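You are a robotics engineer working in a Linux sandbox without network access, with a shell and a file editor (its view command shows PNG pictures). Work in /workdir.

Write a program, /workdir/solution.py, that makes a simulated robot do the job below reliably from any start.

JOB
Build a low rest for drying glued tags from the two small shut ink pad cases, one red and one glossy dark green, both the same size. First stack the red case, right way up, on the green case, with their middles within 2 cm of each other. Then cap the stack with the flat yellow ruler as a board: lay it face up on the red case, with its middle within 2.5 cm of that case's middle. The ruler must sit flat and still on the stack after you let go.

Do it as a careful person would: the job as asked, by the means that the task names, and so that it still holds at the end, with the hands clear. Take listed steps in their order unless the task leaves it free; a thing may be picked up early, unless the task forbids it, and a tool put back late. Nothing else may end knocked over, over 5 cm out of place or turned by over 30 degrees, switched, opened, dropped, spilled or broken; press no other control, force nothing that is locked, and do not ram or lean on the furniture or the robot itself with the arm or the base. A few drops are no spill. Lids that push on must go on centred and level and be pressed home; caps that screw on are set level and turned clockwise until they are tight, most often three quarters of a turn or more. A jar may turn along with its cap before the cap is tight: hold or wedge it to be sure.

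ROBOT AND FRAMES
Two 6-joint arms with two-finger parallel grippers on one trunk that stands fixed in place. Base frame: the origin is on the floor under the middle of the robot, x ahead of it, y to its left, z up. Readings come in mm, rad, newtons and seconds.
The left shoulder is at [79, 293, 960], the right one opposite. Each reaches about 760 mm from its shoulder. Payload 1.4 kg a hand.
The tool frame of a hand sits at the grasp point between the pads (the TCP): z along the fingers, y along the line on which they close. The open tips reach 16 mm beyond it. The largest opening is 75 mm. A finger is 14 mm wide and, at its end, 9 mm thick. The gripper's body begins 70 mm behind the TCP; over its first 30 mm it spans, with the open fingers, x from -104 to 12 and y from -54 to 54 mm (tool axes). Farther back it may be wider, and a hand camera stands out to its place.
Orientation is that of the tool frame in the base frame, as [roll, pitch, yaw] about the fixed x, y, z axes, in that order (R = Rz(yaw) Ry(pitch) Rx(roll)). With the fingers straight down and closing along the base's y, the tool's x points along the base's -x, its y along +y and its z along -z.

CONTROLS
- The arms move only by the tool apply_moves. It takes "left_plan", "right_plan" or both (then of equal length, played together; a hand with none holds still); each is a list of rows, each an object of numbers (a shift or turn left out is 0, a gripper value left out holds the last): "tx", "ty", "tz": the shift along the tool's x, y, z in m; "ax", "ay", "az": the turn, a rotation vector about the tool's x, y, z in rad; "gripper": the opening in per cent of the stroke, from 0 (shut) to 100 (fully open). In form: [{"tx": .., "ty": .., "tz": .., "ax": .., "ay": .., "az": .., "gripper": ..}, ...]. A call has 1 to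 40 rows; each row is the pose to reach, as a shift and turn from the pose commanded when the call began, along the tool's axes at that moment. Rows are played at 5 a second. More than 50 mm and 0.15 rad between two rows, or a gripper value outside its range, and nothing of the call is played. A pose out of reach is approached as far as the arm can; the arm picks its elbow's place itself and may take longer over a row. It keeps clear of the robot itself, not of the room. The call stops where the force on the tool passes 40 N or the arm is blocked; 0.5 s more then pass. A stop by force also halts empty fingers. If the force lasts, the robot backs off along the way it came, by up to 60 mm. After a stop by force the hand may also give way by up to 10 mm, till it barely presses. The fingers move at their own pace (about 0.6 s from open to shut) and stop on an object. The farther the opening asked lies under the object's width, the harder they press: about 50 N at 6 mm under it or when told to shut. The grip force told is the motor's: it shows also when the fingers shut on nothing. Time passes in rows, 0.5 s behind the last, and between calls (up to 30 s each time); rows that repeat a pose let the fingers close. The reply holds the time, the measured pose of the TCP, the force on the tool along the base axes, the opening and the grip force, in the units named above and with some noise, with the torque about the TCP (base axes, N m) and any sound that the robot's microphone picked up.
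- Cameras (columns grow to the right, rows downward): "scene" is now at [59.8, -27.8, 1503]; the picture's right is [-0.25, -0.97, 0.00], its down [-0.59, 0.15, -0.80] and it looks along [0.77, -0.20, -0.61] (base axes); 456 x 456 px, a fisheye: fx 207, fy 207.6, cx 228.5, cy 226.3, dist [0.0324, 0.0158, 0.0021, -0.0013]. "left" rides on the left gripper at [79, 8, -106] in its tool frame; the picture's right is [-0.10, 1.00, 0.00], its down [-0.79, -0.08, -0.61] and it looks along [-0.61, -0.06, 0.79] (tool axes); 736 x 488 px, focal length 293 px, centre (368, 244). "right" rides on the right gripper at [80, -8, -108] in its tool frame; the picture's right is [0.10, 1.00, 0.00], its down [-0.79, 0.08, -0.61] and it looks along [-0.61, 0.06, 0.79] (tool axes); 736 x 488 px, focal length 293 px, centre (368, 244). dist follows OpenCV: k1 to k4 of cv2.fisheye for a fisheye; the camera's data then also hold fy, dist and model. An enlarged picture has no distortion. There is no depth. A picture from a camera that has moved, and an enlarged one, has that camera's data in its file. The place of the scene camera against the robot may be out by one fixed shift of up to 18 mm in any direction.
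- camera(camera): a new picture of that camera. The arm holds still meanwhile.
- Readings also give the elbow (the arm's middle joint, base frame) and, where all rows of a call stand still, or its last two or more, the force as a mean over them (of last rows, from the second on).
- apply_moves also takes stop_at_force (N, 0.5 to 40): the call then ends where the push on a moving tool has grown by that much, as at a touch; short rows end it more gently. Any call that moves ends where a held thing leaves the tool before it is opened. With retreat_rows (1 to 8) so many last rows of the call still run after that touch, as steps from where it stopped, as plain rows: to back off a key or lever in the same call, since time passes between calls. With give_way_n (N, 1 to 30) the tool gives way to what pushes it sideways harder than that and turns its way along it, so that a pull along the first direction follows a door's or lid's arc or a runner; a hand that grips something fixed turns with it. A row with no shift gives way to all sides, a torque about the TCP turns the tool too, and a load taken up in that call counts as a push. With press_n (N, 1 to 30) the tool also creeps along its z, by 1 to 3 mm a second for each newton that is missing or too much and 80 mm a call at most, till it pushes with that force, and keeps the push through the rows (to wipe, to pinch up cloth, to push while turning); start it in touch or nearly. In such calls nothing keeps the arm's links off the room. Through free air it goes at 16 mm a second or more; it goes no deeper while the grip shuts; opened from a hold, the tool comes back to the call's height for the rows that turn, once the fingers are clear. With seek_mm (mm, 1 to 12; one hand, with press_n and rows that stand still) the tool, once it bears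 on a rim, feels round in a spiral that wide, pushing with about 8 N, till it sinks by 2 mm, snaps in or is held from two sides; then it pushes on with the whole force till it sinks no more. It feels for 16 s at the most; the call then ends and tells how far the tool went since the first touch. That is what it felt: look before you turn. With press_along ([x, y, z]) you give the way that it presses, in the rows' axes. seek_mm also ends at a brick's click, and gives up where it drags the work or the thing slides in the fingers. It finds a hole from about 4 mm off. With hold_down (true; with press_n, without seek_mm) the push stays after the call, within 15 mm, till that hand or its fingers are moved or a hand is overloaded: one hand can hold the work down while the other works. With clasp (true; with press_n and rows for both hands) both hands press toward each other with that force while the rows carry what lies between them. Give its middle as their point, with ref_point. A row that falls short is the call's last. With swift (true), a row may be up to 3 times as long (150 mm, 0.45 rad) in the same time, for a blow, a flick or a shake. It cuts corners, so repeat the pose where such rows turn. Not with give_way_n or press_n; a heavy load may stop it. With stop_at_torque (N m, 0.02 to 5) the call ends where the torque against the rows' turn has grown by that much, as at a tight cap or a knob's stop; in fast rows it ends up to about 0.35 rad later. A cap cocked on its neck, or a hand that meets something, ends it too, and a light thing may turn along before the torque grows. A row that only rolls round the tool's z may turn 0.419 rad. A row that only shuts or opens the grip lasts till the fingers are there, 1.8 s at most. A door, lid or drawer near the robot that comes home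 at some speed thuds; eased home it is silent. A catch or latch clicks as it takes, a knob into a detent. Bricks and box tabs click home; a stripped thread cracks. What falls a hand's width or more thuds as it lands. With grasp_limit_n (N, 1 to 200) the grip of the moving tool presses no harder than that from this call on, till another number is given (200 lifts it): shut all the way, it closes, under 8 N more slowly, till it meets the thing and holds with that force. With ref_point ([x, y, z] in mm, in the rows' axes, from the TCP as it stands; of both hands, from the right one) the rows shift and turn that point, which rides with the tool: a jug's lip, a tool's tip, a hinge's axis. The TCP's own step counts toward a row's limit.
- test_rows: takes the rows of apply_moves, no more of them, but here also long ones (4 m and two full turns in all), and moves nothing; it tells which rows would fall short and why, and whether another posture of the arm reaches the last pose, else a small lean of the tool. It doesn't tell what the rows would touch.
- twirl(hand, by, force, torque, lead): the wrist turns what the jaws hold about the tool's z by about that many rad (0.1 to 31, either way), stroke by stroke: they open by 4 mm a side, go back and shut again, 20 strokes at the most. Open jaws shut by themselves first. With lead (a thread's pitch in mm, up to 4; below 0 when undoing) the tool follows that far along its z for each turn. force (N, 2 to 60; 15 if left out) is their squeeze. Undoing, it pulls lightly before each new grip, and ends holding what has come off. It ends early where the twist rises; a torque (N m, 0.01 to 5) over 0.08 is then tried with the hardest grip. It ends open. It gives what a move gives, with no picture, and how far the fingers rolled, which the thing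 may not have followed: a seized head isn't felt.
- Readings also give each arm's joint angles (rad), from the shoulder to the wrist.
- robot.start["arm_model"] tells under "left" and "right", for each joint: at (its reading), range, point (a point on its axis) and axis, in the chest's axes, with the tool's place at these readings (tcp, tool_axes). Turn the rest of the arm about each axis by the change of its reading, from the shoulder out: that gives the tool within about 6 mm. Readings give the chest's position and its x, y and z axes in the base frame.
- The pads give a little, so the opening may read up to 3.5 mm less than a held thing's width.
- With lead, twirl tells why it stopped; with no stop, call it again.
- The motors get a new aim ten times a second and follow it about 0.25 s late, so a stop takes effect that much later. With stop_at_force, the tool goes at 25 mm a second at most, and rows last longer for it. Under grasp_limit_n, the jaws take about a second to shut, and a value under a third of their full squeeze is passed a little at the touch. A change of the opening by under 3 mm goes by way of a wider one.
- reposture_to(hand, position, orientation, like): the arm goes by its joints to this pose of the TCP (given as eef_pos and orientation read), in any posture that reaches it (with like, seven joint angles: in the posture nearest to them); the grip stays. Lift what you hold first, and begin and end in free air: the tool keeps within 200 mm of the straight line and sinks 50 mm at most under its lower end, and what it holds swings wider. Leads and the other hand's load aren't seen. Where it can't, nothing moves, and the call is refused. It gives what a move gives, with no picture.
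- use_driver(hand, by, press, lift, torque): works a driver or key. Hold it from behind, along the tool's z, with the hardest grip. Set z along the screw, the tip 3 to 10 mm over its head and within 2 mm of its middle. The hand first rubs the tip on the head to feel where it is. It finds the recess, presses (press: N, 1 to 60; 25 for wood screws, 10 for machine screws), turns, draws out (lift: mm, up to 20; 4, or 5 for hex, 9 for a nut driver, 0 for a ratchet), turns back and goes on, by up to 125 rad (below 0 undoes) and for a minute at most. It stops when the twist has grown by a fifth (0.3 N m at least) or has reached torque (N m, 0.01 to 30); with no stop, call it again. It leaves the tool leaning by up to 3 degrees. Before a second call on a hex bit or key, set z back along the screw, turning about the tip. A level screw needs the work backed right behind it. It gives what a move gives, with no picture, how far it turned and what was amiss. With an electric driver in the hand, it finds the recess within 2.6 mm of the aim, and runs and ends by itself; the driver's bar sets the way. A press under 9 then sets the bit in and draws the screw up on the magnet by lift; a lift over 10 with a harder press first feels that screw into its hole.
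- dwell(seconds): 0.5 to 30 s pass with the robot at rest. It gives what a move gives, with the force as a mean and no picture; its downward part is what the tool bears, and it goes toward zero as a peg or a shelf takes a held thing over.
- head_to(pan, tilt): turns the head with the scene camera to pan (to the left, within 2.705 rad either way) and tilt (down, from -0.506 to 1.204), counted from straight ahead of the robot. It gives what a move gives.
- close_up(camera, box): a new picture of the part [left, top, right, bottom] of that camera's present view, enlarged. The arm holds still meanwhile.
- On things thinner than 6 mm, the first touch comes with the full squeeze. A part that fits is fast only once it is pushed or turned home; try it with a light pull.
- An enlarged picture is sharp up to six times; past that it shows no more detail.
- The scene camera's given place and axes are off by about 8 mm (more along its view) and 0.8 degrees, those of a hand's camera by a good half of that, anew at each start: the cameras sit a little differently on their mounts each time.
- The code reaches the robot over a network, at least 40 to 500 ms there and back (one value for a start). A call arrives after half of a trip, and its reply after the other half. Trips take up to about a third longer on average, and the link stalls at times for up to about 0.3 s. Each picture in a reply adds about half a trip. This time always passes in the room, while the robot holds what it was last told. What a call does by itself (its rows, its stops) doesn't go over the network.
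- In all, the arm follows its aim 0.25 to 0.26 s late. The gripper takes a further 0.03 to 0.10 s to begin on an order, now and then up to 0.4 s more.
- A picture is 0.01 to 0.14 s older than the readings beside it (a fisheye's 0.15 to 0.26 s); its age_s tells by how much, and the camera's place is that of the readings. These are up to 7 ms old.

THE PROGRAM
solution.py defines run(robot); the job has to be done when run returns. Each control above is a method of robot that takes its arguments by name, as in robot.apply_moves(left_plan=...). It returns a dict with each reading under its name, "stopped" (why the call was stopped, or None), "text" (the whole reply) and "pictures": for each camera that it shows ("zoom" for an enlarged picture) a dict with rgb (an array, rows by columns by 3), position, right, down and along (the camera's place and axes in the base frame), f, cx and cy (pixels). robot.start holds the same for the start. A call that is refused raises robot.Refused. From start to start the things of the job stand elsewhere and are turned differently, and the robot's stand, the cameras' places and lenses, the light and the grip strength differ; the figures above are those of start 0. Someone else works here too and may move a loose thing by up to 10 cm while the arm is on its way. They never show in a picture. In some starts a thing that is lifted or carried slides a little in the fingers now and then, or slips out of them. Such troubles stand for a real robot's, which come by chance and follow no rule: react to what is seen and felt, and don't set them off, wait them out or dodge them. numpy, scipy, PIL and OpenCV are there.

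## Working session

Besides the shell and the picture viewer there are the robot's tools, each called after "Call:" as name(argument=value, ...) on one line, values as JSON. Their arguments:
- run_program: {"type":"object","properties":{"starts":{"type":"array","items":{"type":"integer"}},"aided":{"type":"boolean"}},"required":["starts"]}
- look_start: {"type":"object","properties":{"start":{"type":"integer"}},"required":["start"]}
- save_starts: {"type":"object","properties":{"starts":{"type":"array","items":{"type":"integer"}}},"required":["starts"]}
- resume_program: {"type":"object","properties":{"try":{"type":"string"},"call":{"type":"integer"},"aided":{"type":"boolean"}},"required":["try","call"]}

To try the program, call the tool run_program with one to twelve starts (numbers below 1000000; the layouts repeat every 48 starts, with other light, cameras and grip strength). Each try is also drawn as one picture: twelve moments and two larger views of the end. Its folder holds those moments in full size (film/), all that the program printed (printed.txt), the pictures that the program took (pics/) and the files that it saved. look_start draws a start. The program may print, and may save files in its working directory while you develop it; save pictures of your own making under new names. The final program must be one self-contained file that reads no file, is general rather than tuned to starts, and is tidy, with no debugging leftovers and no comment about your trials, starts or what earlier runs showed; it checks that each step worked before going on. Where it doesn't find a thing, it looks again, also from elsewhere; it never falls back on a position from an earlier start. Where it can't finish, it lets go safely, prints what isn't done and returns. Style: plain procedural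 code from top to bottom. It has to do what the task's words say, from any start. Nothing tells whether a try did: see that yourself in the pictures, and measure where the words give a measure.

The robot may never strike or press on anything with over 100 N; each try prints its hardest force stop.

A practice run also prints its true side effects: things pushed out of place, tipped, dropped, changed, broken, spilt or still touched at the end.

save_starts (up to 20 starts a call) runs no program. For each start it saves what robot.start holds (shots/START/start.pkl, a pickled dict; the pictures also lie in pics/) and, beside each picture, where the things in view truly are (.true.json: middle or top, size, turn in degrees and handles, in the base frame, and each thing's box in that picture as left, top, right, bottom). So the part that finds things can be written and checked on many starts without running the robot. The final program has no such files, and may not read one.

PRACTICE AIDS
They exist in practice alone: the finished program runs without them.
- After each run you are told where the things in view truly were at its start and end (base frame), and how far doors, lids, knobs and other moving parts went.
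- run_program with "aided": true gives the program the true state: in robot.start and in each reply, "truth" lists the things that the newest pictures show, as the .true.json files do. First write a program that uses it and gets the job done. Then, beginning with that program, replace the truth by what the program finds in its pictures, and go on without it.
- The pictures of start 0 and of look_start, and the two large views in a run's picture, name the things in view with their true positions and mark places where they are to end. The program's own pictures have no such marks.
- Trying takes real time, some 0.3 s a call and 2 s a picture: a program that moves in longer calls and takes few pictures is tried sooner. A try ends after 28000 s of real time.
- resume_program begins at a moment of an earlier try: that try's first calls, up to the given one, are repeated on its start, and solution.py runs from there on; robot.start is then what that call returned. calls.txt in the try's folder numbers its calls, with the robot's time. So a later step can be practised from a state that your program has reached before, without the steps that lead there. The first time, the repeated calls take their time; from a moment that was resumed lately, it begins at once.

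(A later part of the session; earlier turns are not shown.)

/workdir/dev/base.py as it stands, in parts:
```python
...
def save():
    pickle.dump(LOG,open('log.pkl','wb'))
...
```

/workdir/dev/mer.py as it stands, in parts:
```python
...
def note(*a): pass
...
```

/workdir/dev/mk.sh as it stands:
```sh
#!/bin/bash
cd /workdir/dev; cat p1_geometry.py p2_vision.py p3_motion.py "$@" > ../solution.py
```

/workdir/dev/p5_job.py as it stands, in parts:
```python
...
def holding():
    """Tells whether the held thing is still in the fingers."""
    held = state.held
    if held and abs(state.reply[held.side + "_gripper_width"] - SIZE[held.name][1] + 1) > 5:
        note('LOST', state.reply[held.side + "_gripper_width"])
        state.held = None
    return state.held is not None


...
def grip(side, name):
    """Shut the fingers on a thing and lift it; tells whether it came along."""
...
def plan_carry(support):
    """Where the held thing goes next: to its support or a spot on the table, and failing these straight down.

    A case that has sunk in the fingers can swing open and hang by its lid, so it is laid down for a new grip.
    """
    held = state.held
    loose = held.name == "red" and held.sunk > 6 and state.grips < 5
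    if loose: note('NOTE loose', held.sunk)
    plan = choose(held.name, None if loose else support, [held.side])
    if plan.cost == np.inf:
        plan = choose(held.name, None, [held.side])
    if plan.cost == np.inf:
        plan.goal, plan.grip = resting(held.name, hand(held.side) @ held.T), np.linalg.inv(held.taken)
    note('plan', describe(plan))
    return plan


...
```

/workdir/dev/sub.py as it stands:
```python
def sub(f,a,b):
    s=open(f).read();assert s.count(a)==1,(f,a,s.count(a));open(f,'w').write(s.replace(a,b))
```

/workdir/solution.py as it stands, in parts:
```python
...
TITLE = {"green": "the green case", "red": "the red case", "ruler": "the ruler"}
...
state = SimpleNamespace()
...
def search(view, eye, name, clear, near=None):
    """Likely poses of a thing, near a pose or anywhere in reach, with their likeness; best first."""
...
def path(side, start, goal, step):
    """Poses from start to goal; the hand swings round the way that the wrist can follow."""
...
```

View /workdir/pics/s.png

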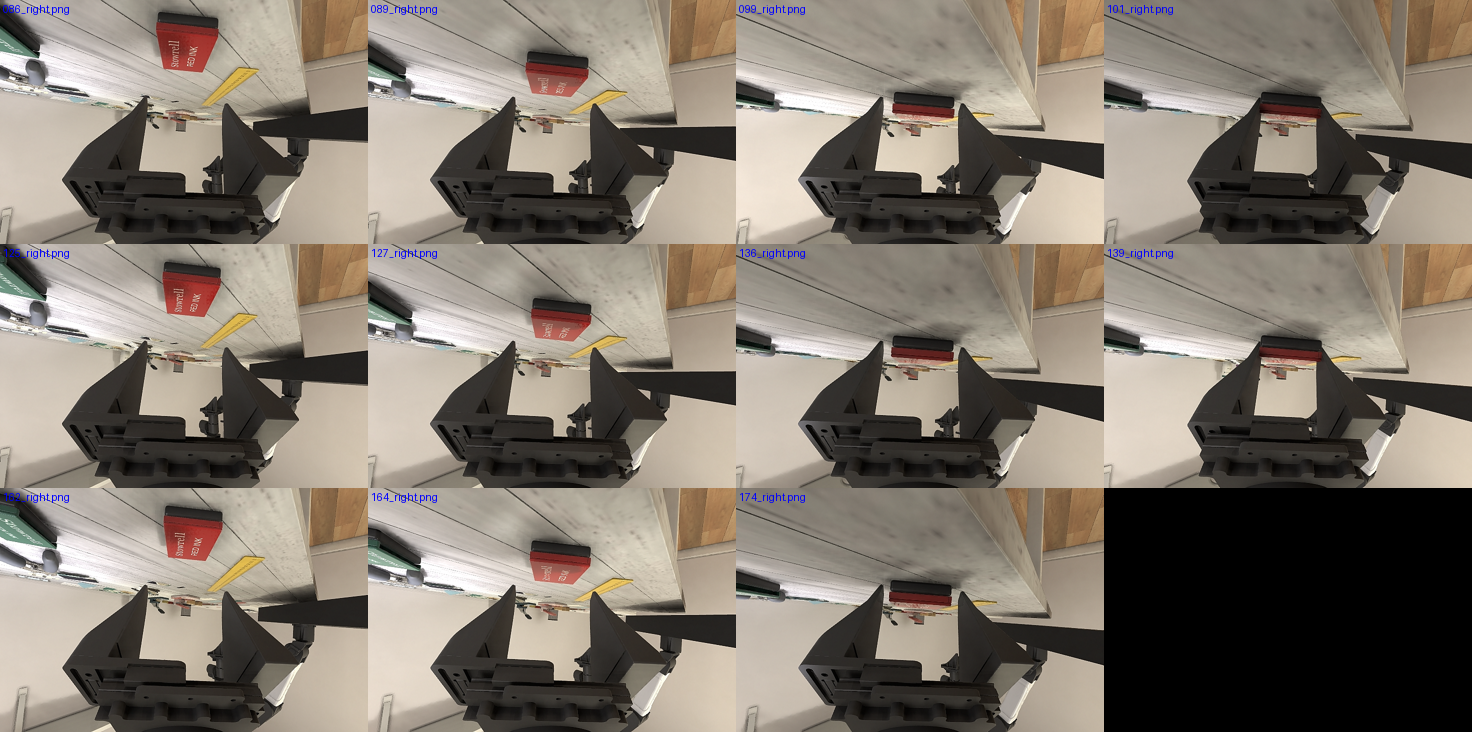

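```bash
cd /workdir; cp solution.py dev/final_034.py; cd dev; ./mk.sh p4_plan.py p5_job.py dbg.py; cat s.sh; sed -n 83,98p ../runs/034_start516/calls.txt
```

```text
#!/bin/bash
# s.sh RUN : only the unusual events and plans of each start of a run
for d in $(ls -d /workdir/runs/$1*/ | sort -V); do echo "== $(basename $d)"; 
sed 's/\.0,/,/g; s/\.0\]/]/g; s/  */ /g; s/\[ /[/g; s/ \]/]/g; s/ err .*//' $d/notes.txt | python3 -c "
import sys,re
out=[];lastplan=None
for l in sys.stdin:
    l=l.strip();m=re.search(r'moved \[(\S+) (\S+)\] (\S+)',l);h=re.search(r'hold True \[(\S+) (\S+) (\S+)\] \[(\S+) (\S+) (\S+)\]',l)
    if ' plan ' in l: lastplan=l;continue
    if ' down ' in l:
        v=[float(x) for x in re.search(r'\[[^\]]*\] down[^\[]*\[([^\]]*)\]',l).group(1).split()]
        out.append(re.sub(r' goal.*','',lastplan.split('plan ')[1]).replace('final True','').replace('final False','ASIDE')+' '+re.sub(r'(\] down[^\]]*\]).*',r'\1',l))
    elif re.search('False|LOST|STOPPED|RESET|lean|NOTE',l) and not re.search('lower|rise|truth',l) or 'SURVEY' in l and '$2'!='' : out.append(l[:130])
    elif m and (abs(float(m[1]))+abs(float(m[2]))>12 or abs(float(m[3]))>5): out.append(l)
    elif h and (max(abs(float(x)) for x in h.groups())>4): out.append(l)
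print('\n'.join(out))
"; done
83 122.7 s camera
84 125.5 s apply_moves
85 125.6 s camera
86 126.7 s apply_moves
87 127.7 s apply_moves
88 129.1 s apply_moves
89 131.2 s apply_moves
90 133.2 s apply_moves
91 134.2 s apply_moves
92 135.2 s apply_moves
93 136.6 s apply_moves
94 138.2 s apply_moves
95 142.8 s apply_moves
96 144.6 s apply_moves
97 145.6 s head_to
98 145.7 s camera
```

Call:
run_program(starts=[516], aided=true)

```text
start 516: the program ran to its end; ended at 219 s after 173 calls; force stops 0; side effects: none; picture: runs/035_start516/film.png
truly, at the start (base frame, mm): ink pad middle [634.0, -11.0, 768.0], turned -86.0 degrees; ink pad middle [726.0, -69.0, 768.0], turned 73.0 degrees; ruler middle [413.0, 141.0, 761.0], turned 89.0 degrees; card scrap middle [410.0, 361.0, 760.0], turned -31.0 degrees; black card strip middle [529.0, 282.0, 760.0]; patterned paper strip middle [601.0, 245.0, 761.0]; red ink pad lid middle [632.0, -11.0, 778.0], turned to -0.0 degrees (shut 0.0, open 150.0); gift tag middle [301.0, 470.0, 760.0], turned 53.0 degrees
truly, at the end (base frame, mm): ink pad middle [729.0, -68.0, 788.0], turned -162.0 degrees; ink pad middle [726.0, -69.0, 768.0], turned 73.0 degrees; ruler middle [732.0, -69.0, 801.0], turned 28.0 degrees; gift tag middle [240.0, 523.0, 760.0], turned 40.0 degrees; gift tag middle [191.0, 587.0, 760.0], turned 57.0 degrees; journal card middle [322.0, 612.0, 760.0], turned -40.0 degrees; journal card middle [247.0, 672.0, 760.0], turned -52.0 degrees; gift tag middle [301.0, 470.0, 760.0], turned 53.0 degrees; journal card middle [385.0, 541.0, 760.0], turned -49.0 degrees; rubber stamp middle [414.0, 682.0, 773.0], turned -50.0 degrees; rubber stamp middle [467.0, 629.0, 773.0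], turned -41.0 degrees; corner rounder lever middle [517.0, 510.0, 809.0], turned to -0.0 degrees (shut 0.0, open 16.0); pencil middle [364.0, 810.0, 764.0], turned 47.0 degrees; pencil middle [332.0, 827.0, 764.0], turned 43.0 degrees; corner rounder middle [506.0, 499.0, 783.0], turned -45.0 degrees; card scrap middle [410.0, 361.0, 760.0], turned -31.0 degrees
truly, parts that move: red ink pad lid turns from 0 (shut) to 150 (open) degrees: -0 at the start, -0 to -0 on the way, -0 at the end; corner rounder lever turns from 0 (shut) to 16 (open) degrees: -0 at the start, -0 to -0 on the way, -0 at the end; green ink pad lid turns from 0 (shut) to 150 (open) degrees: -0 at the start, -0 to -0 on the way, -0 at the end; corner rounder punch slides from 0 (shut) to 7 (open) mm: -0 at the start, -0 to -0 on the way, -0 at the end; punch pliers handle turns from 0 (shut) to 19 (open) degrees: -0 at the start, -0 to -0 on the way, -0 at the end; closure flap turns from 0 (shut) to 178 (open) degrees: 163 at the start, 163 to 163 on the way, 163 at the end; finished flipbook cover turns from 0 (shut) to 160 (open) degrees: -0 at the start, -0 to -0 on the way, -0 at the end; finished flipbook flap turns from -8 (shut) to 150 (open) degrees: -0 at the start, -0 to -0 on the way, -0 at the end
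The red case lies on the green one, and the ruler on top.
```

```bash
cd /workdir; dev/s.sh 035; sed -n 117,129p runs/034_start516/calls.txt | tr '\n' ';'; python -c "
from PIL import Image
F=['101','139','176','182']
c=Image.new('RGB',(1440,800))
for i,f in enumerate(F):
    c.paste(Image.open(f'runs/034_start516/pics/{f}_right.png').convert('RGB').crop((255,160,495,293)).resize((720,400),Image.LANCZOS),(i%2*720,i//2*400))
c.save('pics/s.png')"; grep -n "hold\|width\|rise\|down" runs/035_start516/notes.txt | cut -c1-140
```

```text
== 035_start516
left cost 15.8 tilt 50 back 4 skew 18 ASIDE [34] down False True [-0.6 -1.4 2.]
[36] hold True [-5.6 0. 1.] [-0. 2.7 -0.] red sunk -0.6
left cost 6.1 tilt 49 back 10 skew 0 ASIDE [52] down True [-2.4 2.4 -5.8]
right cost 3.2 tilt 50 back 22 skew 0  [84] down False True [0.6 -0.1 -0.1]
right cost 0.7 tilt 50 back 24 skew 0  [104] down True [-2.1 -1.2 -0.2]
right cost 1.9 tilt 47 back 48 skew 0  [138] down True True [-0.6 -0.1 0.1]
[145] hold True [-0.9 0.1 -5.1] [0.2 5.6 -0.4] ruler sunk 0.5
[149] look right red False
[150] NOTE far end 2.00 1.0 0.03240064
right cost 0.1 tilt 52 back 48 skew -0  [159] down False [-0.9 0.1 -0.]
117 172.8 s camera;118 174.0 s apply_moves;119 175.0 s apply_moves;120 176.4 s apply_moves;121 178.5 s apply_moves;122 180.5 s apply_moves;123 181.5 s apply_moves;124 182.4 s apply_moves;125 183.8 s apply_moves;126 185.4 s apply_moves;127 190.1 s apply_moves;128 191.8 s apply_moves;129 192.9 s head_to;31:[34] down False True [-0.6 -1.4  2. ] [-2.2 -1.1 -0.4]
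32:[35] width 55.40
34:[36] hold True [-5.6  0.   1. ] [-0.   2.7 -0. ] red sunk -0.6
35:[39]   rise [ 4.1 -2.3 -8.9] [-0.7 -1.2  0.6]
37:[41] hold True [ 0.1 -0.  -1.1] [-0.  -1.6  0. ] red sunk 0.8
40:[43] hold True [ 0.1 -0.   0.3] [-0.   0.6 -0. ] red sunk 0.7
50:[52] down True [-2.4  2.4 -5.8]
52:[54] hold True [-0.2  0.   0. ] [0.  0.1 0. ] red sunk 0.7
53:[59]   rise [ -0.2  -0.2 -15.1] [ 0.3 -0.1 -0.2]
76:[84] down False True [ 0.6 -0.1 -0.1] [ 0.2 -0.6  0. ]
77:[85] width 54.80
79:[86] hold True [ 0.5 -0.   0.7] [-0.  -0.7  0. ] red sunk -0.4
80:[89]   rise [  1.1   1.  -12. ] [-0.1 -0.3  0. ]
82:[91] hold True [ 0.3  0.  -0.4] [-0.   0.5  0. ] red sunk 0.2
85:[93] hold True [ 1. -0. -0.] [-0.  -0.5  0. ] red sunk 0.5
89:[95] hold True [ 0.1  0.  -0.3] [-0.   0.3  0. ] red sunk 0.6
100:[104] down True [-2.1 -1.2 -0.2]
102:[106] hold True [-0.8  0.   0.1] [-0.   0.1 -0. ] red sunk 0.5
103:[111]   rise [ -0.   -1.1 -10.5] [0.1 0.1 0. ]
131:[138] down True True [-0.6 -0.1  0.1] [-0.   0.6 -0.2]
132:[139] width 32.30
134:[140] hold True [-0.1  0.1 -1.3] [0.  0.7 0.2] ruler sunk 0.7
135:[143]   rise [ -0.6   0.7 -14.5] [-0.4  0.1  0.3]
137:[145] hold True [-0.9  0.1 -5.1] [ 0.2  5.6 -0.4] ruler sunk 0.5
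140:[147] hold True [-0.  -0.   0.9] [-0.1 -1.2  0.2] ruler sunk 0.5
144:[149] hold True [-0.  -0.2 -0.8] [-0.1  0.4 -0.1] ruler sunk 1.1
156:[159] down False [-0.9  0.1 -0. ]
158:[161] hold True [0.  0.1 0.2] [ 0. -0.  0.] ruler sunk 0.8
159:[166]   rise [  1.4   0.5 -10.7] [ 0.  -0.1 -0.1]
```

View /workdir/pics/s.png

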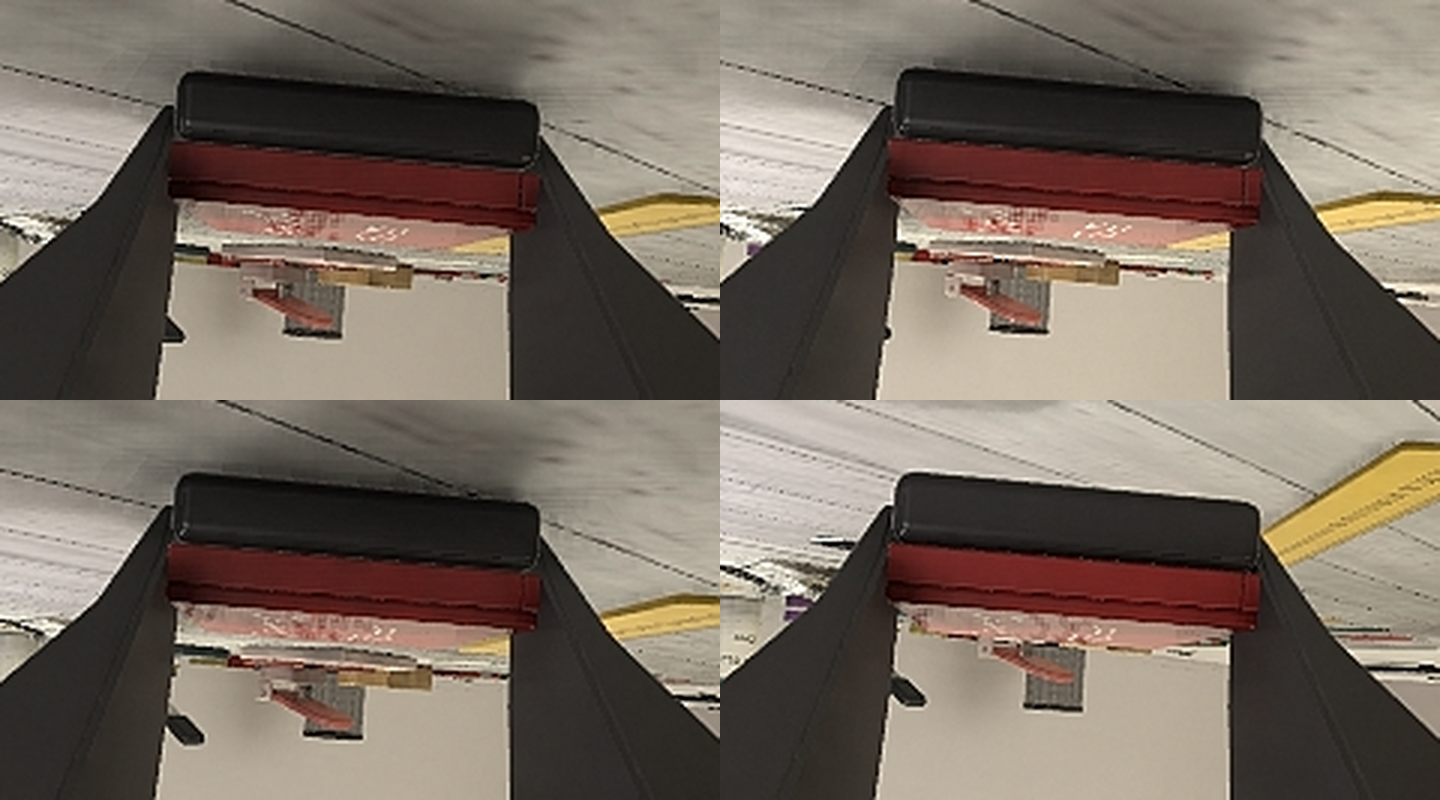

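```bash
cd /workdir/dev; PYTHONPATH=. python - <<'E'
from sub import sub
sub('p5_job.py','''        note('LOST', state.reply[held.side + "_gripper_width"])
        state.held = None
''','''        note('LOST', state.reply[held.side + "_gripper_width"])
        print(f"Lost hold of {TITLE[held.name]}.")
        state.held = None
''')
sub('p5_job.py','''    if loose: note('NOTE loose', held.sunk)
''','''    if loose: note('NOTE loose', held.sunk)
    if loose:
        print("The red case doesn't sit well in the fingers; laying it down for a new grip.")
''')
E
python final.py; diff final_034.py ../solution.py; cp ../solution.py final_036.py
cat > endsheet.py <<'E'
# last hand-camera picture and last close-up of each start of a run
import sys,glob,os,re
from PIL import Image,ImageDraw
D=sorted(glob.glob(f'/workdir/runs/{sys.argv[1]}_start*'));c=Image.new('RGB',(1500,330*((len(D)+2)//3)))
for i,d in enumerate(D):
    P=sorted(glob.glob(d+'/pics/*.png'));h=[p for p in P if re.search('left|right',os.path.basename(p))][-1];z=[p for p in P if 'zoom' in p][-1]
    x,y=i%3*500,i//3*330
    c.paste(Image.open(h).convert('RGB').crop((218,0,518,330)),(x,y));c.paste(Image.open(z).convert('RGB').resize((196,196),Image.LANCZOS),(x+300,y))
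    ImageDraw.Draw(c).text((x+305,y+205),d.split('_')[-1],fill=(255,255,255))
    print(d.split('_')[-1],open(d+'/printed.txt').read().replace('The red case lies on the green one, and the ruler on top.','OK').replace('\n',' '))
c.save('/workdir/pics/e.png')
E
python endsheet.py 034
```

```text
attrs never read set()
1491 lines; 0 over 120
1205a1206
>         print(f"Lost hold of {TITLE[held.name]}.")
1304a1306,1307
>     if loose:
>         print("The red case doesn't sit well in the fingers; laying it down for a new grip.")
start481 OK 
start485 OK 
start489 OK 
start493 OK 
start497 OK 
start501 OK 
start505 OK 
start509 OK 
start513 OK 
start516 OK 
start521 OK 
start526 OK 
```

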